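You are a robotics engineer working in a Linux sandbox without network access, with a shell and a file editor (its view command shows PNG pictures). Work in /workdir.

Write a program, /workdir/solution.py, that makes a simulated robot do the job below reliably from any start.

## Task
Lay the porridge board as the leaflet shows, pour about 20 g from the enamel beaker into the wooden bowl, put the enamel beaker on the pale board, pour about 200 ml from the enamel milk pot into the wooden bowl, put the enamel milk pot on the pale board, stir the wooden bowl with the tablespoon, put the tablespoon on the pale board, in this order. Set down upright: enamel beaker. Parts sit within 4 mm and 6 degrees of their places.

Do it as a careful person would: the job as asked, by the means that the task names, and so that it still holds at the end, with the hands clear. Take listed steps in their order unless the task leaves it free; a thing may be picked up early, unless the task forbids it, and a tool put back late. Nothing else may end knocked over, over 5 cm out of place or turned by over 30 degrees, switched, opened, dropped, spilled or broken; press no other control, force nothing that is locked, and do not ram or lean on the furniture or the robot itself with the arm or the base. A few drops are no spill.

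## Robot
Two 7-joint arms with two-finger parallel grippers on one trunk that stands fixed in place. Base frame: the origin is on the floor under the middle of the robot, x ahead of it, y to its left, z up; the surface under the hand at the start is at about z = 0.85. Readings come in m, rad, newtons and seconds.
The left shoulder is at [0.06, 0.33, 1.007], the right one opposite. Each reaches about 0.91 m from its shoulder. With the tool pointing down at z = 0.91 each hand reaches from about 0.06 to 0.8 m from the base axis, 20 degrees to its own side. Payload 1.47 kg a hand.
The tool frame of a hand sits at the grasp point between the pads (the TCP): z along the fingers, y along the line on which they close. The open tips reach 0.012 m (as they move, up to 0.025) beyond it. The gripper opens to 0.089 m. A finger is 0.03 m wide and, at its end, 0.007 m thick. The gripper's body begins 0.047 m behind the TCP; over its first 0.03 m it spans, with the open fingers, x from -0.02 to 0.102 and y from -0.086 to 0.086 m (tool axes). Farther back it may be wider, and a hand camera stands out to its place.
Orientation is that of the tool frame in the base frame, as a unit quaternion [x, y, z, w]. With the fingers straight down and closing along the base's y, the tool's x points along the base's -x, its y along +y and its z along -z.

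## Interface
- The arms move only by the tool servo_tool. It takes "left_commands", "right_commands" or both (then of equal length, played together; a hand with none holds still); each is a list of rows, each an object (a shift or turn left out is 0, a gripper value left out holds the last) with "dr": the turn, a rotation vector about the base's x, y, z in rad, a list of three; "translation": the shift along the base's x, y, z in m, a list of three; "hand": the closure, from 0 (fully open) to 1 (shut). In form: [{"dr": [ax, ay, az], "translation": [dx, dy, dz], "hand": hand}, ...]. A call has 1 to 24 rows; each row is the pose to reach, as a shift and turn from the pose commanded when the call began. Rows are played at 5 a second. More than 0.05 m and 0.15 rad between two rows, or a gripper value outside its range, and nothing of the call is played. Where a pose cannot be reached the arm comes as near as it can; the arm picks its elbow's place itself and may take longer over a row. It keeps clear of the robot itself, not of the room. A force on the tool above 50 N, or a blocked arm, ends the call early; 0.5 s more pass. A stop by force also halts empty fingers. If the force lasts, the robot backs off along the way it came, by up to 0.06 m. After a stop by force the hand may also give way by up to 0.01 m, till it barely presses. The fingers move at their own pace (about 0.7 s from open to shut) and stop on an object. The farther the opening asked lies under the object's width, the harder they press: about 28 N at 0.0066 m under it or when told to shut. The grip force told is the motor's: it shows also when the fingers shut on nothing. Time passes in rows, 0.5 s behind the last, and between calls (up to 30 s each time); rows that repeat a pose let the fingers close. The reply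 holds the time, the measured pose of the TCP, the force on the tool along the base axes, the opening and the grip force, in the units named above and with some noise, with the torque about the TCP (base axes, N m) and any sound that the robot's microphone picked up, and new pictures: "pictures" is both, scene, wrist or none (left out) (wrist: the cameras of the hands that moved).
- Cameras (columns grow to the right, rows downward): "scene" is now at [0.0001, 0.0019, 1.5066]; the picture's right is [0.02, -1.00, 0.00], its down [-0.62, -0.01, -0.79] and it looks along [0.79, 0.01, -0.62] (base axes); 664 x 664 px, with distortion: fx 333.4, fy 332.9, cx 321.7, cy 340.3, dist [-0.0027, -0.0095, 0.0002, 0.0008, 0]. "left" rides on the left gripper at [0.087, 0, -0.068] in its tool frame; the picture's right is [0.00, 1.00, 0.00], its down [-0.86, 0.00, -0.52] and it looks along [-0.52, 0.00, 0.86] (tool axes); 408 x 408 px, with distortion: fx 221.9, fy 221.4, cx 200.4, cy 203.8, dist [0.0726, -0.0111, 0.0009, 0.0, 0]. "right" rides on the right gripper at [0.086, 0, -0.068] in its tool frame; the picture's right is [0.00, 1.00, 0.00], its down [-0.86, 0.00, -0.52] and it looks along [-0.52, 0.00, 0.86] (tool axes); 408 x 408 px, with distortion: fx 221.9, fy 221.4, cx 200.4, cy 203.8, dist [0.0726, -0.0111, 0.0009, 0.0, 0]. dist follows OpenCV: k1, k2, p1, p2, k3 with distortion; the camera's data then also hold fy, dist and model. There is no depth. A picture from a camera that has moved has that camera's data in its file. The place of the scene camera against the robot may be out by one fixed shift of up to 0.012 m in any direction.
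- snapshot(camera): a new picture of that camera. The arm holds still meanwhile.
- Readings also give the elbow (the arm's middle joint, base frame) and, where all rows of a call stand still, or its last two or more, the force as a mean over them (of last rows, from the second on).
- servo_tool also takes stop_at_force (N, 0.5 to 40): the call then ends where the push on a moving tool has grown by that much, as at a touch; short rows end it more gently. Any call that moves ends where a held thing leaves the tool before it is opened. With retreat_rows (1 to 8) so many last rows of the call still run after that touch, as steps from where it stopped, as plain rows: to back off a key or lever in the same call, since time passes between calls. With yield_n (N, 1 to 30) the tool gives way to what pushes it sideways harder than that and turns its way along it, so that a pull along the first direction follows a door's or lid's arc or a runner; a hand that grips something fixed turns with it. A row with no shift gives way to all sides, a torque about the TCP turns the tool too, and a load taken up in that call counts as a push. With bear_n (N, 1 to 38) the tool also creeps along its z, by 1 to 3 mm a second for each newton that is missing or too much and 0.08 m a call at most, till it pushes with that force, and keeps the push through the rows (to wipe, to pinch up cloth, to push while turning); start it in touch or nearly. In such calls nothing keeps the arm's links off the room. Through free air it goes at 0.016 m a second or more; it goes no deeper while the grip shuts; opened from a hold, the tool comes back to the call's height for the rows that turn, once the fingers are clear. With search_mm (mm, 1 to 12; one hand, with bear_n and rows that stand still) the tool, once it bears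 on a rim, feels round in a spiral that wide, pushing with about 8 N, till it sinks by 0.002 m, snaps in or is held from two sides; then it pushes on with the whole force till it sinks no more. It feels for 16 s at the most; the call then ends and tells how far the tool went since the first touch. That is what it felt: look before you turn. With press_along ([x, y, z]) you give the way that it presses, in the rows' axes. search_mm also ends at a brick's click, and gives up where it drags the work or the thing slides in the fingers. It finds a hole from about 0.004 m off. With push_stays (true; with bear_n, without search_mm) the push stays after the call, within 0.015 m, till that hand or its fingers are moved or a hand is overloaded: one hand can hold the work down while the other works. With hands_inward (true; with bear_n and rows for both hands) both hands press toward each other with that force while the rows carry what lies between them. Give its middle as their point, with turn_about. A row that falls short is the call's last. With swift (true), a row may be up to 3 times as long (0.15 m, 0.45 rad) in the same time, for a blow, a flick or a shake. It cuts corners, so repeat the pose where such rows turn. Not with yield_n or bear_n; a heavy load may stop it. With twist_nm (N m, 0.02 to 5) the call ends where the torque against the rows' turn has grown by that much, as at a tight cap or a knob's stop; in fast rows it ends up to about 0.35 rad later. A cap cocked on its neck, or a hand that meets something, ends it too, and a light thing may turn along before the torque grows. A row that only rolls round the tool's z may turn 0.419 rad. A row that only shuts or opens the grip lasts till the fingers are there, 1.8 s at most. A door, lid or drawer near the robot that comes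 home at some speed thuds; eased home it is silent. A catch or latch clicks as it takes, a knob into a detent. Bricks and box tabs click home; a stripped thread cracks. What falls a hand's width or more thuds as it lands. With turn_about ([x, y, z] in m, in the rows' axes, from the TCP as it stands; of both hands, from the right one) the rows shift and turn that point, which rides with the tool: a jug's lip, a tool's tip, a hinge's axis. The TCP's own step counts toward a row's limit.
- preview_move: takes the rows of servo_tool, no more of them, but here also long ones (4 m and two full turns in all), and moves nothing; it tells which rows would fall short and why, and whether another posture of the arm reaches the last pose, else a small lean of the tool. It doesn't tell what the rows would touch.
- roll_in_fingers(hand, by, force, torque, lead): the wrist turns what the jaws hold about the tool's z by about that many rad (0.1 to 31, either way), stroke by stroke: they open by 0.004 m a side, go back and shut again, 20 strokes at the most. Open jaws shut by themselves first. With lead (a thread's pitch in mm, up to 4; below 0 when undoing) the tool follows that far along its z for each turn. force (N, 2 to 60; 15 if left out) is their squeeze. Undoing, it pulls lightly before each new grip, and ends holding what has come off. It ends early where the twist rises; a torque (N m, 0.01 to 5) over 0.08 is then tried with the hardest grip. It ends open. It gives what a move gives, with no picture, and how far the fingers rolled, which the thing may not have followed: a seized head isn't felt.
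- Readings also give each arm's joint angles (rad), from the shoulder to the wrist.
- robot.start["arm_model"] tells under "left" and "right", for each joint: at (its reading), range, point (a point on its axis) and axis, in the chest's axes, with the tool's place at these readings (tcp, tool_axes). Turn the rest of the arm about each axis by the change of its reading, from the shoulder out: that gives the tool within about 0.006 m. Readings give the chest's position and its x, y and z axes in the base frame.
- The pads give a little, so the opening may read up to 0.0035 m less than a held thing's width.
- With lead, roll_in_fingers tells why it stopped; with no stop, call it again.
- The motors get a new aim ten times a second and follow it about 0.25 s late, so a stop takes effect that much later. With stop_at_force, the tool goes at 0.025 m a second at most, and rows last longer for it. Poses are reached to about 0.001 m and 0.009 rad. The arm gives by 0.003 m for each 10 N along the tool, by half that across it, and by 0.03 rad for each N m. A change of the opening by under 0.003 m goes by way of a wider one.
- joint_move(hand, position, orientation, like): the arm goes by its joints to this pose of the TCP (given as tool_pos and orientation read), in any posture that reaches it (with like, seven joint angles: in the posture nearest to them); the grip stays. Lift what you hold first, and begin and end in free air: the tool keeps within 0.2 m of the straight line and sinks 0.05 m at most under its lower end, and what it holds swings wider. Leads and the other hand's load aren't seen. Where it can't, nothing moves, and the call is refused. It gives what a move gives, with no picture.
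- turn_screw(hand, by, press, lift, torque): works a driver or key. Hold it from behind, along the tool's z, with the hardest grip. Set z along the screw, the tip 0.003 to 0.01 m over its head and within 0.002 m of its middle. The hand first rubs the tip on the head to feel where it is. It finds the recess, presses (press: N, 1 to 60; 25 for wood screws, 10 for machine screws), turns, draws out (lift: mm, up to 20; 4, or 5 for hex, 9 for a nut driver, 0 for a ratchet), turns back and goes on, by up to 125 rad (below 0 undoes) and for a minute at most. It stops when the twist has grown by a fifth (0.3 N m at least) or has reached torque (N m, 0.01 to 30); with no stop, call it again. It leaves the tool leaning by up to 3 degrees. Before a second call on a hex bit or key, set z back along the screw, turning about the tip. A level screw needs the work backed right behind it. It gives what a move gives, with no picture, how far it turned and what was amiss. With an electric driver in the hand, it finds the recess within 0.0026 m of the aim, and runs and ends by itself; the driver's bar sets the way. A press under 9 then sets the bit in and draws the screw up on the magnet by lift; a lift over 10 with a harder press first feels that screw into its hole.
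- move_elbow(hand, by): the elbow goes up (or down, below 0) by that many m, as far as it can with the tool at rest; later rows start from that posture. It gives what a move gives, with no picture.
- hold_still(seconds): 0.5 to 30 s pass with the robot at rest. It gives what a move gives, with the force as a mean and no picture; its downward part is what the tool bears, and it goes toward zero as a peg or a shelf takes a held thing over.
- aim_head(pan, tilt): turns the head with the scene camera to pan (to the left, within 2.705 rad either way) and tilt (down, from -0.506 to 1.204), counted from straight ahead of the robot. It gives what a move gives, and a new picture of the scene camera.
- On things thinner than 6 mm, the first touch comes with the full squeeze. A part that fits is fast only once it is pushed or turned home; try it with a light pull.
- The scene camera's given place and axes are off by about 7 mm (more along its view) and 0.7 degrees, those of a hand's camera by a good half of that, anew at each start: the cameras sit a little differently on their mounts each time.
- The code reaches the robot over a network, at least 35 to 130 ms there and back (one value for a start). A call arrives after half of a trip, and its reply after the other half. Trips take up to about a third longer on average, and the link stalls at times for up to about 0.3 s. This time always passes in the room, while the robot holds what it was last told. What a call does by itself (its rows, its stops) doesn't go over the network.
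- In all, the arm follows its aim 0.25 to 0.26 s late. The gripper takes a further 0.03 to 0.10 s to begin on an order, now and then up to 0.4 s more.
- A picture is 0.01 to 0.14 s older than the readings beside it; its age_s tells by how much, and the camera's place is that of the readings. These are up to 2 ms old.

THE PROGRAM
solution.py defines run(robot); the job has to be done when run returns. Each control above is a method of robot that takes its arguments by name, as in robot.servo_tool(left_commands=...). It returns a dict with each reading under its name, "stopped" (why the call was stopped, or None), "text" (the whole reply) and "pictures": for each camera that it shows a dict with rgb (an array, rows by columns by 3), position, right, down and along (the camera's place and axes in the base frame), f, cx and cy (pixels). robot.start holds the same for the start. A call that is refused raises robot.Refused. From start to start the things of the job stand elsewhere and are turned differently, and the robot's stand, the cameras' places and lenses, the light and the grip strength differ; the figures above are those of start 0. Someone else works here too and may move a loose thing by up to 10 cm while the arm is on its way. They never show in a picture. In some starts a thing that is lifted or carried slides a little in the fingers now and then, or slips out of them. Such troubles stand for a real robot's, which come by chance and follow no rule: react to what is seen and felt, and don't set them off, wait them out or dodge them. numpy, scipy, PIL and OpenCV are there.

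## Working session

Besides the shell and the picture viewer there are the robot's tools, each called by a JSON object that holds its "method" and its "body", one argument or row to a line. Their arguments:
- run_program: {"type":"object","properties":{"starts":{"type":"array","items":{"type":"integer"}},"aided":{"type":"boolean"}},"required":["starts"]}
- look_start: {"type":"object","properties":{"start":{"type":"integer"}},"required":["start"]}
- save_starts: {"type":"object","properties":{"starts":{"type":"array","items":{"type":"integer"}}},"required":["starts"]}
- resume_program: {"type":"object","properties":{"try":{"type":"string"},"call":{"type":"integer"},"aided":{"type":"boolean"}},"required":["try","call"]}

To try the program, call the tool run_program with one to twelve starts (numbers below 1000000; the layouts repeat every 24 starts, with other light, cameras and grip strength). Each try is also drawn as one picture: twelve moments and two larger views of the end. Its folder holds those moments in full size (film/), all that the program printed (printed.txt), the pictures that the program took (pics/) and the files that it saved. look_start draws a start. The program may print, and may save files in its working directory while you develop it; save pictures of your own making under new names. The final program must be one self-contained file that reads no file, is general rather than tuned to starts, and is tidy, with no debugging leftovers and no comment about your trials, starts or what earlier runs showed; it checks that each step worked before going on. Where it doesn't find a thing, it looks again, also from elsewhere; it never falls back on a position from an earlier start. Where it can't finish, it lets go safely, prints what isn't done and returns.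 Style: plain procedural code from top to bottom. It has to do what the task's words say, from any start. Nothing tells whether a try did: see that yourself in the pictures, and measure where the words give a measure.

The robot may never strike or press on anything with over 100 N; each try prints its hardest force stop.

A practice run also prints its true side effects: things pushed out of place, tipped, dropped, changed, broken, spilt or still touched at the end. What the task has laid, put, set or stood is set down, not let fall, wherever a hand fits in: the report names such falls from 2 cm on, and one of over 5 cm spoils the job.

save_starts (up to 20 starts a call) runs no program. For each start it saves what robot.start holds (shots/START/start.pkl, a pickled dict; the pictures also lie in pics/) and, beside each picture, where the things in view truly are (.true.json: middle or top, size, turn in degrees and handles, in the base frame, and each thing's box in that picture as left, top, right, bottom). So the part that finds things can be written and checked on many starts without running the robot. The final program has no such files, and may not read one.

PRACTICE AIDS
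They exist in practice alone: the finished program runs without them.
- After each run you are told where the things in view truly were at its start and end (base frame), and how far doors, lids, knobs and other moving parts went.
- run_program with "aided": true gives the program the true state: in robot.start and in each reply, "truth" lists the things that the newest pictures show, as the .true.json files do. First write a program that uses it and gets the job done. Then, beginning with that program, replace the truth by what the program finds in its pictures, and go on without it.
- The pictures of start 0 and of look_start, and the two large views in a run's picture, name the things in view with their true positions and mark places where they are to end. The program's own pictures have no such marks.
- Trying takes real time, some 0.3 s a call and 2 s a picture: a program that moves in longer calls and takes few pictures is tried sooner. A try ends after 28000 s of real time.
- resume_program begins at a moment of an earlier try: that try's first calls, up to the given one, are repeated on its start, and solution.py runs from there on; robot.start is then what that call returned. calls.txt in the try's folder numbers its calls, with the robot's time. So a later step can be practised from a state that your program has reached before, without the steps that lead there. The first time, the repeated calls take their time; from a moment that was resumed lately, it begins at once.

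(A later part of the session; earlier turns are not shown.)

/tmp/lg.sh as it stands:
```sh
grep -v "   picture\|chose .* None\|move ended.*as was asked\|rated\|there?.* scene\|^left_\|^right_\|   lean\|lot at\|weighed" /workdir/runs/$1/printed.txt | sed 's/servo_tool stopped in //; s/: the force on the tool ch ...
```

{"method": "run_program", "body": {
  "starts": [0,3,7,10,5,9,21],
  "aided": true
}}

```text
start 0: the program ran to its end; ended at 308 s after 229 calls; force stops 0; side effects: none; picture: runs/016_start0/film.png
truly, at the start (base frame, m): porridge board middle [0.52, 0.058, 0.858], turned -90.0 degrees; wooden bowl middle [0.523, 0.304, 0.882], turned -88.0 degrees; raspberry jar middle [0.706, 0.301, 0.887], turned 106.0 degrees; hazelnut jar middle [0.784, 0.169, 0.887], turned 147.0 degrees; enamel beaker middle [0.698, -0.073, 0.893], turned -10.0 degrees; pale board top [0.727, 0.239, 0.861], turned -87.0 degrees; enamel milk pot middle [0.518, -0.221, 0.9], turned 93.0 degrees; tablespoon middle [0.594, -0.38, 0.859], turned 179.0 degrees
truly, at the end (base frame, m): porridge board middle [0.52, 0.059, 0.858], turned -90.0 degrees; wooden bowl middle [0.519, 0.1, 0.889], turned -89.0 degrees; raspberry jar middle [0.706, 0.301, 0.887], turned 106.0 degrees; enamel beaker middle [0.698, -0.073, 0.893], turned -10.0 degrees; pale board top [0.727, 0.239, 0.861], turned -87.0 degrees; enamel milk pot middle [0.706, 0.149, 0.911], turned 94.0 degrees; tablespoon middle [0.594, -0.38, 0.859], turned 179.0 degrees; pale board middle [0.727, 0.239, 0.855], turned -87.0 degrees
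truly, parts that move: left hot plate heat dial turns from 210 (shut) to 0 (open) degrees: 210 at the start, 210 to 210 on the way, 210 at the end
 279|738]    picture 65 left 156 check_hold
[156 279|738] hold enamel milk pot best 0.0 0.0013 0.80 still 0.80
[156 279|738]    width 0.0088 | err mm [2.6 0.2 1. ] yaw 93/96 tilt 0.2/2
[157 279|741]    picture 66 scene 157 keep_track
[157 279|741]    there? porridge board scene 0.89 0.84
[160 285|750]    stopped: servo_tool stopped in row 8 (left hand): the force on the tool changed by as much as was asked; the commanded pose now lies on the row's line, as far along as the tool got
[160 285|750] move ended left stopped in row 8 (left hand): the force on the tool changed by as much as was asked; the commanded pose now lies on the row's line, as far along as the tool got 0.023787475352898477 [-0.173  0.452  0.496  1.621  0.105  0.918 -1.333] 
[160 285|750] lowered enamel milk pot 0.0013 [0.0006 0.0019] True
[162 288|754] chose left None cost 0.19 room 0.069 arm 0.171 margin 0.79 jerk 0.16 reach 0.325 own 0.31 of 33
[164 292|758]    picture 67 left 164 look
[164 292|759]    rated enamel milk pot 0.79 [0.708  0.1287 0.9103] 93 0
[164 292|759] in place? enamel milk pot True [-0.1099  0.025   0.011 ] | err mm [ 0.9 -0.3  0. ] yaw 93/94 tilt 0.0/0 | err mm [ 0.9 -0.5 -0. ] yaw -90/-90 tilt 0.0/0
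[164 292|759] chose left None cost 0.10 room 0.084 arm 0.177 margin 0.66 jerk 0.16 reach 0.317 own 0.22 of 40
[166 294|762]    picture 68 left 166 look
[166 294|762]    rated wooden bowl 0.98 [0.5197 0.1008 0.8885] 0 0
[166 294|763] chose left None cost 0.14 room 0.082 arm 0.261 margin 0.61 jerk 0.13 reach 0.313 own 0.23 of 38
[168 296|767]    picture 69 left 168 look
[168 296|768] chose left None cost 0.95 room 0.078 arm 0.215 margin 0.37 jerk 0.15 reach 0.225 own 0.18 of 35
[170 299|771]    picture 70 left 170 look
[170 299|772]    rated wooden bowl 0.92 [0.5198 0.1003 0.8885] 0 0
[170 299|772] located wooden bowl | err mm [ 0.8  0.3 -0.5] yaw -0/-89 tilt 0.0/0
[170 299|772] in place? wooden bowl True [-0.0421 -0.0012  0.007 ] | err mm [ 0.8  0.3 -0.5] yaw -0/-89 tilt 0.0/0 | err mm [ 0.7 -0.8 -0. ] yaw -90/-90 tilt 0.0/0
[170 299|772] chose left None cost 1.84 room 0.101 arm 0.235 margin 0.42 jerk 0.12 reach 0.287 own 0.17 of 36
[173 303|779]    picture 71 scene 173 keep_track
[173 303|779]    there? porridge board scene 0.90 0.84
[173 303|779]    there? pale board scene 0.68 0.54
[173 303|780] chose left None cost 0.12 room 0.115 arm 0.300 margin 0.66 jerk 0.09 reach 0.323 own 0.20 of 41
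[175 308|785]    picture 72 left 175 look
wall 784.7424614429474 cpu 58.28904549

start 3: the program ran to its end; ended at 145 s after 136 calls; force stops 0; side effects: none; picture: runs/016_start3/film.png
truly, at the start (base frame, m): porridge board middle [0.466, -0.017, 0.858], turned 85.0 degrees; wooden bowl middle [0.498, 0.254, 0.882], turned -90.0 degrees; raspberry jar middle [0.646, 0.149, 0.887], turned 119.0 degrees; hazelnut jar middle [0.682, -0.009, 0.876], turned -94.0 degrees; enamel beaker middle [0.677, -0.18, 0.893], turned -58.0 degrees; pale board top [0.715, 0.236, 0.861], turned -90.0 degrees; enamel milk pot middle [0.517, -0.245, 0.9], turned 1.0 degrees; tablespoon middle [0.564, -0.376, 0.859], turned 4.0 degrees
truly, at the end (base frame, m): porridge board middle [0.466, -0.017, 0.858], turned 85.0 degrees; wooden bowl middle [0.498, 0.254, 0.882], turned -90.0 degrees; raspberry jar middle [0.646, 0.149, 0.887], turned 119.0 degrees; hazelnut jar middle [0.682, -0.009, 0.876], turned -94.0 degrees; enamel beaker middle [0.677, -0.18, 0.893], turned -58.0 degrees; pale board top [0.715, 0.236, 0.861], turned -90.0 degrees; enamel milk pot middle [0.517, -0.245, 0.9], turned 1.0 degrees; tablespoon middle [0.564, -0.376, 0.859], turned 4.0 degrees; strawberry middle [0.613, 0.572, 0.889], turned -154.0 degrees
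truly, parts that move: left hot plate heat dial turns from 210 (shut) to 0 (open) degrees: 210 at the start, 210 to 210 on the way, 210 at the end
rk 0.13 reach 0.340 own 0.13 of 32
[70 116|226]    picture 29 left 70 look
[70 116|226] chose left None cost 0.14 room 0.180 arm 0.268 margin 0.67 jerk 0.10 reach 0.420 own 0.15 of 42
[72 120|231]    picture 30 left 72 look
[72 120|232] chose left None cost 0.03 room 0.116 arm 0.265 margin 0.89 jerk 0.03 reach 0.387 own 0.30 of 42
[74 121|235]    picture 31 left 74 look
[74 121|235] chose left None cost 0.15 room 0.115 arm 0.271 margin 0.38 jerk 0.12 reach 0.245 own 0.24 of 36
[76 124|238]    picture 32 left 76 look
[76 124|239] chose left None cost 1.82 room 0.160 arm 0.281 margin 0.40 jerk 0.07 reach 0.295 own 0.23 of 36
[78 128|243] chose right None cost 0.23 room 0.200 arm 0.290 margin 0.75 jerk 0.15 reach 0.432 own 0.21 of 32
[80 131|247]    picture 33 right 80 look
[80 131|248] chose right None cost 0.17 room 0.205 arm 0.293 margin 0.80 jerk 0.12 reach 0.364 own 0.30 of 42
[82 134|251]    picture 34 right 82 look
[82 134|252] chose right None cost 0.17 room 0.322 arm 0.262 margin 0.57 jerk 0.12 reach 0.312 own 0.14 of 32
[84 136|256]    picture 35 right 84 look
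[84 136|256] chose right None cost 0.14 room 0.171 arm 0.263 margin 0.60 jerk 0.11 reach 0.420 own 0.15 of 42
[86 139|260]    picture 36 right 86 look
[86 139|260] chose right None cost 0.03 room 0.161 arm 0.304 margin 0.89 jerk 0.03 reach 0.387 own 0.29 of 42
[88 141|263]    picture 37 right 88 look
[88 141|264] chose right None cost 0.15 room 0.160 arm 0.280 margin 0.38 jerk 0.12 reach 0.245 own 0.23 of 36
[90 142|267]    picture 38 right 90 look
[90 142|268] chose right None cost 1.82 room 0.204 arm 0.280 margin 0.40 jerk 0.07 reach 0.295 own 0.22 of 36
[92 145|271] calibrated 0.89 [ -3.  -3.   1.  -2. -10.  -4.] [ 1.  0.  4. -4. -3.  2.] [ 2. -3. -4. -0. -4.  5.]
[92 145|271]    there? porridge board left 0.79 0.65
[92 145|271]    there? porridge board right 0.64 0.99
Stopped: the cameras do not agree on where the boards are.
[92 145|271] recover the cameras do not agree on where the boards are
Not done: lay the wooden bowl on the porridge board.
Not done: pour 200 ml from the enamel milk pot.
Not done: put the enamel milk pot on the pale board.
Not done: check that everything is still in its place.
Traceback (most recent call last):
  File "solution.py", line 1851, in run
    try: main(robot)
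         ~~~~^^^^^^^
  File "solution.py", line 1890, in main
    look("left", things[BOWL][:3, 3], 0.3)
                 ~~~~~~^^^^^^
KeyError: 'wooden bowl'
wall 271.0776536464691 cpu 30.077682509

start 7: the program ran to its end; ended at 299 s after 231 calls; force stops 0; side effects: spilled 8 ml or g; milk pot was dropped, not set down; something was spilt; picture: runs/016_start7/film.png
truly, at the start (base frame, m): porridge board middle [0.464, 0.02, 0.858], turned -168.0 degrees; wooden bowl middle [0.549, 0.245, 0.882], turned -93.0 degrees; raspberry jar middle [0.687, 0.035, 0.876], turned -136.0 degrees; hazelnut jar middle [0.724, 0.347, 0.887], turned 117.0 degrees; enamel beaker middle [0.699, -0.183, 0.893], turned -10.0 degrees; pale board top [0.738, 0.238, 0.861], turned -91.0 degrees; enamel milk pot middle [0.475, -0.178, 0.9], turned -180.0 degrees; tablespoon middle [0.428, -0.328, 0.859], turned 28.0 degrees
truly, at the end (base frame, m): porridge board middle [0.464, 0.02, 0.858], turned -168.0 degrees; wooden bowl middle [0.503, 0.029, 0.889], turned -113.0 degrees; raspberry jar middle [0.687, 0.035, 0.876], turned -136.0 degrees; enamel beaker middle [0.699, -0.183, 0.893], turned -10.0 degrees; enamel milk pot middle [0.388, 0.292, 0.9], turned -164.0 degrees; tablespoon middle [0.428, -0.328, 0.859], turned 28.0 degrees; pale board middle [0.738, 0.238, 0.855], turned -91.0 degrees
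truly, parts that move: left hot plate heat dial turns from 210 (shut) to 0 (open) degrees: 210 at the start, 210 to 210 on the way, 210 at the end; kitchen scale tare button slides from 0 (shut) to 2 (open) mm: -0 at the start, -0 to -0 on the way, -0 at the end
8993] 84 0
[155 273|708] chose left None cost 2.05 room 0.103 arm 0.210 margin 0.34 jerk 0.16 reach 0.233 own 0.22 of 36
[157 277|712] chose right None cost 1.11 room 0.217 arm 0.245 margin 0.46 jerk 0.08 reach 0.259 own 0.20 of 23
[159 279|716]    picture 65 right 159 look
[159 279|716]    rated enamel milk pot 0.36 [0.4635 0.1691 0.8993] -129 0
[159 279|716]    rated enamel milk pot 0.48 [ 0.3885 -0.0527  0.9153] 27 0
[159 279|716]    rated enamel milk pot 0.41 [ 0.4036 -0.0183  0.9153] 18 0
[159 279|716]    rated enamel milk pot 0.39 [ 0.4981 -0.0259  0.9153] 0 0
[159 279|717] chose right None cost 0.15 room 0.112 arm 0.223 margin 0.41 jerk 0.23 reach 0.253 own 0.24 of 35
[161 282|721]    picture 66 right 161 look
[161 282|721]    rated enamel milk pot 0.3 [0.4568 0.1501 0.8992] -171 0
[161 282|721]    rated enamel milk pot 0.43 [ 0.7693 -0.2524  0.8993] 60 0
[161 282|721]    rated enamel milk pot 0.42 [ 0.7357 -0.167   0.8992] 0 0
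[161 282|721]    rated enamel milk pot 0.4 [ 0.5114 -0.0534  0.9153] 96 0
[161 282|722] chose right None cost 2.60 room 0.129 arm 0.232 margin 0.41 jerk 0.27 reach 0.411 own 0.30 of 26
[163 286|726]    picture 67 right 163 look
[163 286|726]    rated enamel milk pot 0.3 [0.4568 0.1501 0.8992] -171 0
[163 286|727]    rated enamel milk pot 0.53 [ 0.542  -0.5104  0.8993] 0 0
[163 286|727]    rated enamel milk pot 0.52 [ 0.5386 -0.5107  0.8993] 0 0
[163 286|727]    rated enamel milk pot 0.5 [ 0.544  -0.5113  0.8992] 0 0
[163 286|728] chose right None cost 0.41 room 0.134 arm 0.216 margin 0.35 jerk 0.25 reach 0.218 own 0.25 of 31
[165 291|732]    picture 68 right 165 look
[165 291|732]    rated enamel milk pot 0.3 [0.4568 0.1501 0.8992] -171 0
[165 291|733]    rated enamel milk pot 0.53 [ 0.5707 -0.4795  0.8992] 144 0
[165 291|733]    rated enamel milk pot 0.46 [ 0.5089 -0.4719  0.8992] 159 0
[165 291|733]    rated enamel milk pot 0.47 [ 0.5284 -0.4898  0.8992] 129 0
Stopped: the enamel milk pot is nowhere to be seen.
[165 291|733] recover the enamel milk pot is nowhere to be seen
[165 291|734] chose right None cost 1.99 room 0.164 arm 0.238 margin 0.36 jerk 0.17 reach 0.234 own 0.19 of 36
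Not done: pour 200 ml from the enamel milk pot.
Not done: put the enamel milk pot on the pale board.
Not done: check that everything is still in its place.
[167 295|740] chose left None cost 0.13 room 0.085 arm 0.245 margin 0.69 jerk 0.09 reach 0.338 own 0.20 of 41
[169 299|745]    picture 69 left 169 look
wall 744.729189157486 cpu 62.789469714

start 10: the program ran to its end; ended at 413 s after 371 calls; force stops 0; side effects: none; picture: runs/016_start10/film.png
truly, at the start (base frame, m): porridge board middle [0.53, 0.1, 0.858], turned -90.0 degrees; wooden bowl middle [0.46, 0.358, 0.882], turned -79.0 degrees; raspberry jar middle [0.736, 0.342, 0.887], turned -46.0 degrees; hazelnut jar middle [0.776, 0.224, 0.887], turned 32.0 degrees; enamel beaker middle [0.671, -0.111, 0.893], turned -56.0 degrees; pale board top [0.72, 0.285, 0.861], turned -90.0 degrees; enamel milk pot middle [0.533, -0.138, 0.9], turned 115.0 degrees; tablespoon middle [0.523, -0.285, 0.859], turned -173.0 degrees
truly, at the end (base frame, m): porridge board middle [0.528, 0.105, 0.858], turned -90.0 degrees; wooden bowl middle [0.527, 0.145, 0.889], turned -88.0 degrees; raspberry jar middle [0.736, 0.342, 0.887], turned -46.0 degrees; hazelnut jar middle [0.776, 0.224, 0.887], turned 32.0 degrees; enamel beaker middle [0.671, -0.111, 0.893], turned -56.0 degrees; pale board top [0.72, 0.285, 0.861], turned -90.0 degrees; enamel milk pot middle [0.68, 0.173, 0.911], turned 149.0 degrees; tablespoon middle [0.523, -0.285, 0.859], turned -173.0 degrees; pale board middle [0.72, 0.285, 0.855], turned -90.0 degrees; trivet middle [0.605, -0.475, 0.859], turned -86.0 degrees
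truly, parts that move: left hot plate heat dial turns from 210 (shut) to 0 (open) degrees: 210 at the start, 210 to 210 on the way, 210 at the end; right hot plate heat dial turns from 210 (shut) to 0 (open) degrees: 210 at the start, 210 to 210 on the way, 210 at the end
k pot best 3.0 0.0037 0.71 still 0.70
[264 386|898]    width 0.0072 | err mm [-1.9  4.2  5. ] yaw 150/153 tilt 0.3/8
[265 386|901]    picture 111 scene 265 keep_track
[265 386|901]    there? porridge board scene 0.88 0.84
[268 392|925]    stopped: servo_tool stopped in row 5 (left hand): the force on the tool changed by as much as was asked; the commanded pose now lies on the row's line, as far along as the tool got
[268 392|925] move ended left stopped in row 5 (left hand): the force on the tool changed by as much as was asked; the commanded pose now lies on the row's line, as far along as the tool got 0.03082335501271904 [-0.068  0.297  0.353  1.817  0.112  0.737 -0.878] 
[268 392|925] lowered enamel milk pot 0.0073 [-0.0008 -0.0015] True
[270 396|935] chose left None cost 0.16 room 0.054 arm 0.177 margin 0.66 jerk 0.18 reach 0.303 own 0.31 of 36
[272 398|939]    picture 112 left 272 look
[272 398|940]    rated enamel milk pot 0.76 [0.6958 0.1626 0.9102] 147 0
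[272 398|940] in place? enamel milk pot True [-0.1224  0.0235  0.011 ] | err mm [-1.   0.4 -0. ] yaw 147/149 tilt 0.0/0 | err mm [-0.9 -1.2 -0. ] yaw -90/-90 tilt 0.0/0
[272 398|940] chose left None cost 0.10 room 0.074 arm 0.188 margin 0.59 jerk 0.18 reach 0.307 own 0.23 of 41
[274 400|944]    picture 113 left 274 look
[274 400|944]    rated wooden bowl 0.97 [0.5255 0.1466 0.8885] 0 0
[274 400|945] chose left None cost 0.15 room 0.082 arm 0.265 margin 0.55 jerk 0.13 reach 0.303 own 0.24 of 37
[276 402|949]    picture 114 left 276 look
[276 402|950] chose left None cost 0.76 room 0.079 arm 0.252 margin 0.45 jerk 0.19 reach 0.326 own 0.14 of 34
[278 405|955]    picture 115 left 278 look
[278 405|955]    rated wooden bowl 0.94 [0.5256 0.1463 0.8885] 0 0
[278 405|955] located wooden bowl | err mm [-1.4  1.3 -0.5] yaw -0/-88 tilt 0.0/0
[278 405|955] in place? wooden bowl True [-0.0426 -0.0015  0.007 ] | err mm [-1.4  1.3 -0.5] yaw -0/-88 tilt 0.0/0 | err mm [-0.7 -1.2 -0. ] yaw -90/-90 tilt 0.0/0
[278 405|956] chose left None cost 1.82 room 0.115 arm 0.285 margin 0.74 jerk 0.03 reach 0.368 own 0.14 of 36
[281 410|965]    picture 116 scene 281 keep_track
[281 410|965]    there? porridge board scene 0.87 0.84
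[281 410|965]    there? pale board scene 0.69 0.51
[281 410|965]    there? enamel milk pot scene 0.72 0.89
[281 410|966] chose left None cost 0.11 room 0.115 arm 0.299 margin 0.63 jerk 0.09 reach 0.313 own 0.20 of 40
[283 413|971]    picture 117 left 283 look
wall 971.1226437091827 cpu 82.323668402

start 5: the program ran to its end; ended at 371 s after 298 calls; force stops 0; side effects: none; picture: runs/016_start5/film.png
truly, at the start (base frame, m): porridge board middle [0.499, 0.011, 0.858], turned -87.0 degrees; wooden bowl middle [0.514, 0.251, 0.882], turned -91.0 degrees; raspberry jar middle [0.691, -0.02, 0.874], turned 4.0 degrees; hazelnut jar middle [0.725, 0.112, 0.887], turned 149.0 degrees; enamel beaker middle [0.69, -0.203, 0.893], turned -11.0 degrees; pale board top [0.724, 0.187, 0.861], turned -91.0 degrees; enamel milk pot middle [0.508, -0.223, 0.9], turned 83.0 degrees; tablespoon middle [0.593, -0.365, 0.859], turned 168.0 degrees
truly, at the end (base frame, m): porridge board middle [0.499, 0.011, 0.858], turned -87.0 degrees; wooden bowl middle [0.496, 0.05, 0.889], turned -89.0 degrees; raspberry jar middle [0.546, -0.08, 0.883], turned 138.0 degrees; hazelnut jar middle [0.462, -0.083, 0.883], turned 153.0 degrees; enamel beaker middle [0.69, -0.203, 0.893], turned -11.0 degrees; pale board top [0.724, 0.187, 0.861], turned -91.0 degrees; enamel milk pot middle [0.508, -0.223, 0.9], turned 83.0 degrees; tablespoon middle [0.593, -0.365, 0.859], turned 168.0 degrees; pale board middle [0.724, 0.187, 0.855], turned -91.0 degrees
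truly, parts that move: left hot plate heat dial turns from 210 (shut) to 0 (open) degrees: 210 at the start, 210 to 210 on the way, 210 at the end
: [0.4529, -0.0834, 0.8983]
left_orientation: [0.883, 0.021, 0.469, -0.014]
left_wrist_force: [0.4, 0.3, -1.0]
left_mean force: [-1.09, 1.13, 5.21]
left_ft_torque: [-0.05, 0.03, -0.02]
left_width: 0.0478
left_grip_force: 27.6
left_joint angles: [0.742, 0.803, 0.656, 1.735, 1.496, -1.297, -0.86]
left_elbow: [0.215, 0.1432, 1.1802]
right_tool_pos: [0.3006, -0.4454, 1.1894]
r [-0.0015  0.0015  0.0008]
[200 343|672] chose left None cost 1.23 room 0.050 arm 0.176 margin 0.34 jerk 0.43 reach 0.218 own 0.13 of 17
[202 346|676]    picture 81 left 202 look
[202 346|676]    lean 3.0 0.87 0.84
[202 346|676]    rated hazelnut jar 0.97 [ 0.4614 -0.0832  0.883 ] 3 0
[202 346|677] chose left None cost 0.95 room 0.026 arm 0.161 margin 0.34 jerk 0.33 reach 0.333 own 0.29 of 17
[204 350|680]    picture 82 left 204 look
[204 350|681] chose left None cost 1.24 room 0.021 arm 0.151 margin 0.43 jerk 0.31 reach 0.307 own 0.16 of 12
[206 353|684]    picture 83 left 206 look
[206 353|685]    lean 0.1 0.86 0.87
[206 353|685]    rated hazelnut jar 0.97 [ 0.4613 -0.083   0.883 ] 3 0
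[206 353|685] located hazelnut jar | err mm [-0.7  0.  -0. ] yaw 3/153 tilt 0.0/0
[206 353|685] in place? hazelnut jar True [ 0.091  -0.0419  0.007 ] | err mm [-0.7  0.  -0. ] yaw 3/153 tilt 0.0/0 | err mm [-0.4 -1.  -0. ] yaw -87/-87 tilt 0.0/0
[206 353|686] chose left None cost 0.65 room 0.052 arm 0.176 margin 0.76 jerk 0.16 reach 0.247 own 0.17 of 22
[208 356|689]    picture 84 left 208 look
[208 356|689]    rated wooden bowl 0.95 [0.4952 0.0514 0.8885] 3 0
[208 356|689] chose left None cost 0.78 room 0.083 arm 0.284 margin 0.38 jerk 0.06 reach 0.241 own 0.35 of 13
[210 358|692]    picture 85 left 210 look
[210 358|693] chose left None cost 0.19 room 0.077 arm 0.252 margin 0.51 jerk 0.18 reach 0.291 own 0.23 of 20
[212 360|696]    picture 86 left 212 look
[212 360|696]    rated wooden bowl 0.96 [0.4949 0.0507 0.8885] 3 0
[212 360|696] located wooden bowl | err mm [-1.1  0.7 -0.5] yaw 3/-89 tilt 0.0/0
[212 360|696] in place? wooden bowl True [-0.041 -0.002  0.007] | err mm [-1.1  0.7 -0.5] yaw 3/-89 tilt 0.0/0 | err mm [ 0.  -1.2 -0. ] yaw -87/-87 tilt 0.0/0
[212 360|696] chose left None cost 1.83 room 0.101 arm 0.279 margin 0.54 jerk 0.11 reach 0.346 own 0.23 of 36
[215 367|704]    picture 87 scene 215 keep_track
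[215 367|706] chose left None cost 0.13 room 0.115 arm 0.297 margin 0.66 jerk 0.09 reach 0.325 own 0.20 of 41
[217 371|709]    picture 88 left 217 look
wall 709.5970878601074 cpu 72.812459314

start 9: the program ran to its end; ended at 351 s after 297 calls; force stops 0; side effects: none; picture: runs/016_start9/film.png
truly, at the start (base frame, m): porridge board middle [0.481, 0.034, 0.858], turned -98.0 degrees; wooden bowl middle [0.487, 0.294, 0.882], turned -86.0 degrees; raspberry jar middle [0.796, 0.118, 0.887], turned -174.0 degrees; hazelnut jar middle [0.716, 0.123, 0.887], turned 85.0 degrees; enamel beaker middle [0.655, -0.09, 0.893], turned 88.0 degrees; pale board top [0.727, 0.238, 0.861], turned -88.0 degrees; enamel milk pot middle [0.614, -0.229, 0.9], turned -140.0 degrees; tablespoon middle [0.576, -0.371, 0.859], turned 9.0 degrees
truly, at the end (base frame, m): porridge board middle [0.481, 0.034, 0.858], turned -98.0 degrees; wooden bowl middle [0.488, 0.074, 0.889], turned -97.0 degrees; raspberry jar middle [0.796, 0.118, 0.887], turned -174.0 degrees; hazelnut jar middle [0.716, 0.123, 0.887], turned 85.0 degrees; enamel beaker middle [0.655, -0.09, 0.893], turned 88.0 degrees; enamel milk pot middle [0.614, -0.229, 0.9], turned -140.0 degrees; tablespoon middle [0.576, -0.371, 0.859], turned 9.0 degrees; pale board middle [0.727, 0.238, 0.855], turned -88.0 degrees
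truly, parts that move: left hot plate heat dial turns from 210 (shut) to 0 (open) degrees: 210 at the start, 210 to 210 on the way, 210 at the end
4 317|642]    wall raspberry jar 0 0.0
[194 317|642]    rated raspberry jar 0.56 [0.7658 0.1078 0.8834] 3 68
[194 317|642]    rated raspberry jar 0.46 [0.7508 0.1061 0.8785] -120 90
[194 317|643] chose left None cost 0.89 room 0.056 arm 0.109 margin 1.13 jerk 0.35 reach 0.480 own 0.41 of 15
[196 320|646]    picture 81 left 196 look
[196 320|647] chose left None cost 2.53 room 0.053 arm 0.114 margin 1.08 jerk 0.22 reach 0.436 own 0.40 of 13
[198 323|650]    picture 82 left 198 look
[198 323|650]    rated raspberry jar 0.58 [0.7639 0.1082 0.8795] 2 75
[198 323|650]    there? raspberry jar left 0.60 0.85
[198 323|650] located raspberry jar | err mm [-32.1  -9.8  -7.5] yaw 2/-174 tilt 75.3/0
[198 323|651] chose left None cost 2.01 room 0.081 arm 0.163 margin 0.59 jerk 0.25 reach 0.458 own 0.21 of 36
[201 328|657]    picture 83 scene 201 keep_track
[201 328|657]    there? porridge board scene 0.90 0.84
[201 328|657]    there? raspberry jar scene 0.56 0.61
[201 328|658] chose left None cost 0.74 room 0.090 arm 0.165 margin 0.77 jerk 0.24 reach 0.428 own 0.20 of 26
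[203 333|663]    picture 84 left 203 look
[203 333|663]    rated raspberry jar 0.57 [0.7693 0.1093 0.8817] 5 62
[203 333|664]    lean 17.8 0.92 0.89
[203 333|664]    rated raspberry jar 0.98 [0.7954 0.1173 0.887 ] 0 0
[203 333|664]    rated raspberry jar 0.57 [0.7593 0.1094 0.8871] 3 88
[203 333|664]    rated raspberry jar 0.51 [0.7456 0.112  0.8928] -18 99
[203 333|665] chose left None cost 0.89 room 0.052 arm 0.113 margin 1.06 jerk 0.36 reach 0.504 own 0.39 of 16
[205 336|667]    picture 85 left 205 look
[205 336|668] chose left None cost 1.68 room 0.024 arm 0.040 margin 0.84 jerk 0.49 reach 0.456 own 0.31 of 15
[207 340|671]    picture 86 left 207 look
[207 340|672]    lean 1.2 0.9 0.58
[207 340|672]    rated raspberry jar 0.95 [0.7951 0.1173 0.887 ] 0 0
[207 340|672] located raspberry jar | err mm [-0.9 -0.7 -0. ] yaw -0/-174 tilt 0.0/0
Stopped: the raspberry jar could not be taken.
[207 340|672] recover the raspberry jar could not be taken
[207 340|672] chose left None cost 2.26 room 0.046 arm 0.087 margin 0.51 jerk 0.21 reach 0.472 own 0.26 of 28
Not done: lay the raspberry jar on the porridge board.
Not done: lay the hazelnut jar on the porridge board.
Not done: check that everything is still in its place.
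[209 348|679] chose left None cost 0.12 room 0.115 arm 0.296 margin 0.63 jerk 0.09 reach 0.312 own 0.20 of 40
[211 351|683]    picture 87 left 211 look
wall 683.1429960727692 cpu 80.185588024

start 21: the program ran to its end; ended at 352 s after 336 calls; force stops 0; side effects: none; picture: runs/016_start21/film.png
truly, at the start (base frame, m): porridge board middle [0.53, 0.15, 0.858], turned -90.0 degrees; wooden bowl middle [0.469, 0.394, 0.882], turned -92.0 degrees; raspberry jar middle [0.697, 0.446, 0.887], turned -40.0 degrees; hazelnut jar middle [0.686, 0.102, 0.876], turned -58.0 degrees; enamel beaker middle [0.694, -0.073, 0.893], turned 101.0 degrees; pale board top [0.72, 0.335, 0.861], turned -90.0 degrees; enamel milk pot middle [0.52, -0.065, 0.9], turned 90.0 degrees; tablespoon middle [0.572, -0.205, 0.859], turned -13.0 degrees; trivet middle [0.605, -0.425, 0.859], turned -86.0 degrees; kitchen scale tare button middle [0.501, -0.7, 0.869], slid to -0.0 (shut 0.0, open 0.002); kitchen scale middle [0.59, -0.65, 0.859], turned -93.0 degrees
truly, at the end (base frame, m): porridge board middle [0.529, 0.157, 0.858], turned -90.0 degrees; wooden bowl middle [0.529, 0.196, 0.889], turned -94.0 degrees; raspberry jar middle [0.571, 0.066, 0.883], turned -54.0 degrees; hazelnut jar middle [0.487, 0.065, 0.883], turned -73.0 degrees; enamel beaker middle [0.694, -0.073, 0.893], turned 101.0 degrees; pale board top [0.72, 0.335, 0.861], turned -90.0 degrees; enamel milk pot middle [0.52, -0.065, 0.9], turned 90.0 degrees; tablespoon middle [0.572, -0.205, 0.859], turned -13.0 degrees; pale board middle [0.72, 0.335, 0.855], turned -90.0 degrees; trivet middle [0.605, -0.425, 0.859], turned -86.0 degrees
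truly, parts that move: kitchen scale tare button slides from 0 (shut) to 2 (open) mm: -0 at the start, -0 to -0 on the way, -0 at the end; left hot plate heat dial turns from 210 (shut) to 0 (open) degrees: 210 at the start, 210 to 210 on the way, 210 at the end; right hot plate heat dial turns from 210 (shut) to 0 (open) degrees: 210 at the start, 210 to 210 on the way, 210 at the end
nded pose now lies on the row's line, as far along as the tool got
[232 326|712] move ended left stopped in row 9 (left hand): the force on the tool changed by as much as was asked; the commanded pose now lies on the row's line, as far along as the tool got 0.020967385489775815 [ 0.016  0.054  0.466  2.269  0.396  0.625 -1.131] 
[232 326|712] lowered hazelnut jar -0.0000 [0.0003 0.0001] True
[234 329|715] chose left None cost 0.76 room 0.057 arm 0.191 margin 0.20 jerk 0.13 reach 0.151 own 0.26 of 31
[236 332|719]    picture 94 left 236 look
[236 332|719]    lean 0.7 0.89 0.88
[236 332|719]    rated hazelnut jar 0.96 [0.4862 0.0664 0.883 ] -15 0
[236 332|720] chose left None cost 1.17 room 0.032 arm 0.199 margin 0.23 jerk 0.18 reach 0.272 own 0.27 of 20
[238 334|722]    picture 95 left 238 look
[238 334|723] chose left None cost 1.75 room 0.023 arm 0.204 margin 0.36 jerk 0.20 reach 0.171 own 0.20 of 11
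[240 337|727]    picture 96 left 240 look
[240 337|727]    lean 0.8 0.87 0.86
[240 337|727]    rated hazelnut jar 0.96 [0.4862 0.0664 0.883 ] -15 0
[240 337|727] located hazelnut jar | err mm [-0.8  1.4 -0. ] yaw -15/-73 tilt 0.0/0
[240 337|728] in place? hazelnut jar True [ 0.0912 -0.0423  0.007 ] | err mm [-0.8  1.4 -0. ] yaw -15/-73 tilt 0.0/0 | err mm [-0.8  0.7 -0. ] yaw -90/-90 tilt 0.0/0
[240 337|729] chose left None cost 0.67 room 0.058 arm 0.224 margin 0.43 jerk 0.22 reach 0.223 own 0.22 of 20
[242 340|731]    picture 97 left 242 look
[242 340|731]    rated wooden bowl 0.94 [0.5277 0.1984 0.8885] 0 0
[242 340|732] chose left None cost 1.36 room 0.083 arm 0.283 margin 0.45 jerk 0.03 reach 0.187 own 0.35 of 11
[244 341|734]    picture 98 left 244 look
[244 341|735] chose left None cost 0.17 room 0.080 arm 0.249 margin 0.53 jerk 0.16 reach 0.269 own 0.27 of 21
[246 343|737]    picture 99 left 246 look
[246 343|737]    rated wooden bowl 0.96 [0.5277 0.1984 0.8885] 0 0
[246 343|737] located wooden bowl | err mm [-1.3  2.4 -0.5] yaw 0/-94 tilt 0.0/0
[246 343|737] in place? wooden bowl True [-0.0407  0.0002  0.007 ] | err mm [-1.3  2.4 -0.5] yaw 0/-94 tilt 0.0/0 | err mm [-1.4  0.6 -0. ] yaw -90/-90 tilt 0.0/0
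[246 343|738] chose left None cost 1.84 room 0.101 arm 0.264 margin 0.59 jerk 0.12 reach 0.326 own 0.27 of 24
[249 349|746]    picture 100 scene 249 keep_track
[249 349|746] chose left None cost 0.11 room 0.115 arm 0.299 margin 0.59 jerk 0.09 reach 0.303 own 0.20 of 38
[251 352|750]    picture 101 left 251 look
wall 749.7432768344879 cpu 81.454328912
```

```bash
cd /workdir; head -3 runs/016_start7/printed.txt | cut -c1-400; bash /tmp/lg.sh 016_start7 210 | sed -n '28,90p'; grep -c preview runs/016_*/printed.txt
```

```text
{'stopped': None, 'text': 'every row is in reach', 'every row is in reach': '', 'pictures': {}}
{'stopped': None, 'text': "left hand would fall short: row 4, 5 (row 4: the arm would meet the robot's body; short by 0.0 m and 1.536 rad; another posture of the arm reaches the last pose)", 'left hand would fall short': "row 4, 5 (row 4: the arm would meet the robot's body; short by 0.0 m and 1.536 rad; another posture of the arm reaches the last pose)", 'pictures': {}}
['stopped', 'text', 'taken', 'truth', 'pictures']
[64 124|258]    stopped: row 8 (left hand) (touch)
[64 124|258] lowered bowl -0.0004 [ 0.     -0.0009] True
[72 134|273] located bowl  [-1.5  0.7 -0.5] yaw -18/-113 tilt 0.0/0
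[72 134|273] in place? bowl True [-0.0389 -0.0024  0.007 ]  [-1.5  0.7 -0.5] yaw -18/-113 tilt 0.0/0 | err mm [-0.1 -0.7 -0. ] yaw -168/-168 tilt 0.0/0
[72 134|273] STEP pour 200 ml from the milk pot
[76 138|285] chose left milk pot 2.29 room 0.016 arm 0.157 margin 0.72 jerk 0.27 reach 0.564 own 0.18 of 66
[78 145|291]    wall milk pot 0 0.0
[78 145|291]    wall milk pot 0 0.0
[84 154|304] located milk pot  [-1.1 -1.6  0. ] yaw -180/-180 tilt 0.0/0
[84 154|306] chose left milk pot 4.08 room 0.015 arm 0.161 margin 0.60 jerk 0.75 reach 0.574 own 0.24 of 6
[86 158|311]    still there? milk pot 0.72 0.76  [-1.1 -1.6  0. ] yaw -180/-180 tilt 0.0/0
[90 163|316] grasped milk pot 0.0096 [-0.0001 -0.0011 -0.    ]  [-1.1 -1.6  0. ] yaw -180/-180 tilt 0.0/0
[93 164|321] hold milk pot best 1.5 0.0013 0.60 still 0.60
[93 164|321]    width 0.0085  [-0.2 -3.   0.3] yaw 180/179 tilt 6.5/7
[95 164|329] chose left milk pot 2.95 room 0.015 arm 0.082 margin 0.60 jerk 0.18 reach 0.608 own 0.11 of 7
[97 170|348] hold milk pot best -3.0 0.0013 0.39 still 0.39
[97 170|348]    width 0.0085  [ 1.9 -1.8 -0.1] yaw -138/-139 tilt 0.3/2
[100 194|416] heading -90.00000000000001 -1.2722218725854067e-14
[103 201|490] move ended left None 0.013743725484686225 [-1.623 -0.88   2.257  1.204 -0.553  1.81   0.361] ['left hand out of reach, approached as far as the arm can: row 6 (row 6: the arm would meet the other 
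[104 203|516] recover the milk pot could not be carried all the way
[106 205|540] hold milk pot best 0.0 0.0000 0.47 still 0.47
[106 205|540]    width 0.0085  [ 0.5 -2.9  0.3] yaw -138/-139 tilt 0.4/2
[107 205|550] chose left milk pot 1.36 room 0.037 arm 0.193 margin 0.52 jerk 0.12 reach 0.408 own 0.46 of 55
[109 208|561] hold milk pot best -1.5 0.0000 0.53 still 0.53
[109 208|561]    width 0.0085  [ 1.2 -2.   0.5] yaw -150/-151 tilt 0.2/2
[113 214|581]    stopped: row 7 (left hand) (touch)
[113 214|581] lowered milk pot 0.0012 [ 0.0006 -0.0001] True
[121 227|609] chose left milk pot 1.68 room 0.016 arm 0.179 margin 0.67 jerk 0.23 reach 0.557 own 0.20 of 63
[123 232|614]    wall milk pot 0 0.0
[123 232|614]    wall milk pot 0 0.0
[123 232|614]    wall milk pot 0 0.0
[129 238|628] located milk pot  [-0.7 -0.9 -0. ] yaw -150/-150 tilt 0.0/0
[129 238|633] chose left milk pot 2.66 room 0.016 arm 0.180 margin 0.13 jerk 0.22 reach 0.557 own 0.20 of 40
[131 243|639]    still there? milk pot 0.78 0.82  [-0.7 -0.9 -0. ] yaw -150/-150 tilt 0.0/0
[135 249|646] grasped milk pot 0.007 [ 0.0009 -0.0019  0.0013]  [-0.7 -0.9 -0. ] yaw -150/-150 tilt 0.0/0
[138 251|652] hold milk pot best 1.5 0.0000 0.73 still 0.73
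[138 251|652]    width 0.0070  [ 0.8 -0.8 -2.9] yaw -150/-152 tilt 6.6/5
[140 251|657] chose left milk pot 1.42 room 0.016 arm 0.205 margin 0.75 jerk 0.22 reach 0.562 own 0.20 of 5
[141 254|668]    stopped: row 11 (left hand): the held thing left the tool; the commanded pose is now the measured one
[141 254|668] move ended left stopped in row 11 (left hand): the held thing left the tool; the commanded pose is now the measured one 0.1619790592667919 [-0.29  -0.143  0.473  1.878  0.115  1.408  0.047] 
[141 254|668] recover the milk pot could not be carried all the way
[145 260|681]    wall milk pot 1 0.03
[147 262|687]    wall milk pot 0 0.0
[151 268|698]    wall milk pot 0 0.0
[151 268|698]    wall milk pot 0 0.0
Stopped: the milk pot is nowhere to be seen.
[165 291|733] recover the milk pot is nowhere to be seen
Not done: pour 200 ml from the milk pot.
Not done: put the milk pot on the pale board.
Not done: check that everything is still in its place.
wall 744.729189157486 cpu 62.789469714
runs/016_start0/printed.txt:0
runs/016_start10/printed.txt:0
runs/016_start21/printed.txt:0
runs/016_start3/printed.txt:0
runs/016_start5/printed.txt:0
runs/016_start7/printed.txt:0
runs/016_start9/printed.txt:0
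```

```bash
cd /workdir; bash /tmp/lg.sh 016_start9 260 | sed -n '26,62p'; grep -h preview runs/016_*/printed.txt | sed 's/.*(row [0-9]*: //; s/short by.*//' | sort | uniq -c | sort -rn | head -20
```

```text
[54 105|225] hold bowl best 0.0 0.0013 0.78 still 0.78
[54 105|225]    width 0.0067  [ 1.3 -2.9  0.8] yaw -9/-96 tilt 0.2/1
[57 109|230]    stopped: row 7 (left hand) (touch)
[57 109|230] lowered bowl -0.0001 [0.0013 0.0005] True
[65 120|246] located bowl  [-0.5  0.3 -0.5] yaw -8/-95 tilt 0.0/0
[65 120|246] in place? bowl False [-0.0432  0.0001  0.007 ]  [-0.5  0.3 -0.5] yaw -8/-95 tilt 0.0/0 | err mm [ 0.1 -1.4  0. ] yaw -98/-98 tilt 0.0/0
[68 124|256] chose left bowl 0.29 room 0.085 arm 0.180 margin 0.92 jerk 0.11 reach 0.500 own 0.21 of 86
[68 124|258] chose right bowl 0.36 room 0.076 arm 0.175 margin 0.92 jerk 0.14 reach 0.541 own 0.20 of 86
[74 137|272] located bowl  [-0.5  0.4 -0.5] yaw -8/-95 tilt 0.0/0
[74 137|275] chose left bowl 0.55 room 0.085 arm 0.180 margin 0.54 jerk 0.14 reach 0.500 own 0.13 of 87
[76 142|281]    still there? bowl 0.90 0.91  [-0.5  0.4 -0.5] yaw -8/-95 tilt 0.0/0
[80 148|287] grasped bowl 0.0074 [ 0.0006 -0.0004 -0.0002]  [-0.5  0.4 -0.5] yaw -8/-95 tilt 0.0/0
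[83 149|291] hold bowl best 0.0 0.0000 0.73 still 0.73
[83 149|291]    width 0.0074  [-0.6 -2.  -0.1] yaw -8/-95 tilt 0.1/0
[84 149|295] chose left bowl 0.05 room 0.085 arm 0.165 margin 1.14 jerk 0.07 reach 0.481 own 0.38 of 34
[86 151|298] hold bowl best 0.0 0.0000 0.74 still 0.74
[86 151|298]    width 0.0074  [-0.5 -1.7 -0.3] yaw -8/-95 tilt 0.1/0
[89 152|303] hold bowl best 1.5 0.0000 0.77 still 0.77
[89 152|303]    width 0.0074  [-1.5 -2.   0.2] yaw -8/-95 tilt 0.2/0
[92 156|308]    stopped: row 8 (left hand) (touch)
[92 156|308] lowered bowl -0.0002 [0.0002 0.0002] True
[100 165|322] located bowl  [-0.6  0.2 -0.5] yaw -8/-95 tilt 0.0/0
[100 165|322] in place? bowl False [-0.042  -0.0022  0.007 ]  [-0.6  0.2 -0.5] yaw -8/-95 tilt 0.0/0 | err mm [ 0.5 -0.7  0. ] yaw -98/-98 tilt 0.0/0
[103 169|333] chose left bowl 0.29 room 0.085 arm 0.180 margin 0.92 jerk 0.11 reach 0.500 own 0.21 of 87
[103 169|337] chose right bowl 0.36 room 0.077 arm 0.175 margin 0.92 jerk 0.14 reach 0.540 own 0.20 of 79
[109 180|356] located bowl  [-0.2 -0.2 -0.5] yaw -8/-95 tilt 0.0/0
[109 180|358] chose left bowl 0.46 room 0.085 arm 0.180 margin 0.53 jerk 0.13 reach 0.500 own 0.14 of 87
[111 184|364]    still there? bowl 0.92 0.93  [-0.2 -0.2 -0.5] yaw -8/-95 tilt 0.0/0
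[115 190|373] grasped bowl 0.0078 [-0.0015 -0.0006  0.0001]  [-0.2 -0.2 -0.5] yaw -8/-95 tilt 0.0/0
[118 191|381] hold bowl best 1.5 0.0000 0.80 still 0.80
[118 191|381]    width 0.0078  [-2.  -1.7  0. ] yaw -8/-96 tilt 0.2/1
[119 191|386] chose left bowl 0.05 room 0.085 arm 0.167 margin 1.14 jerk 0.07 reach 0.481 own 0.38 of 33
[121 193|390] hold bowl best 1.5 0.0000 0.74 still 0.74
[121 193|390]    width 0.0078  [-1.2 -2.2  0.2] yaw -9/-96 tilt 0.1/1
[124 194|398] hold bowl best 1.5 0.0000 0.78 still 0.78
[124 194|398]    width 0.0078  [-1.7 -2.5  0.3] yaw -8/-96 tilt 0.3/1
[127 198|405]    stopped: row 8 (left hand) (touch)
```

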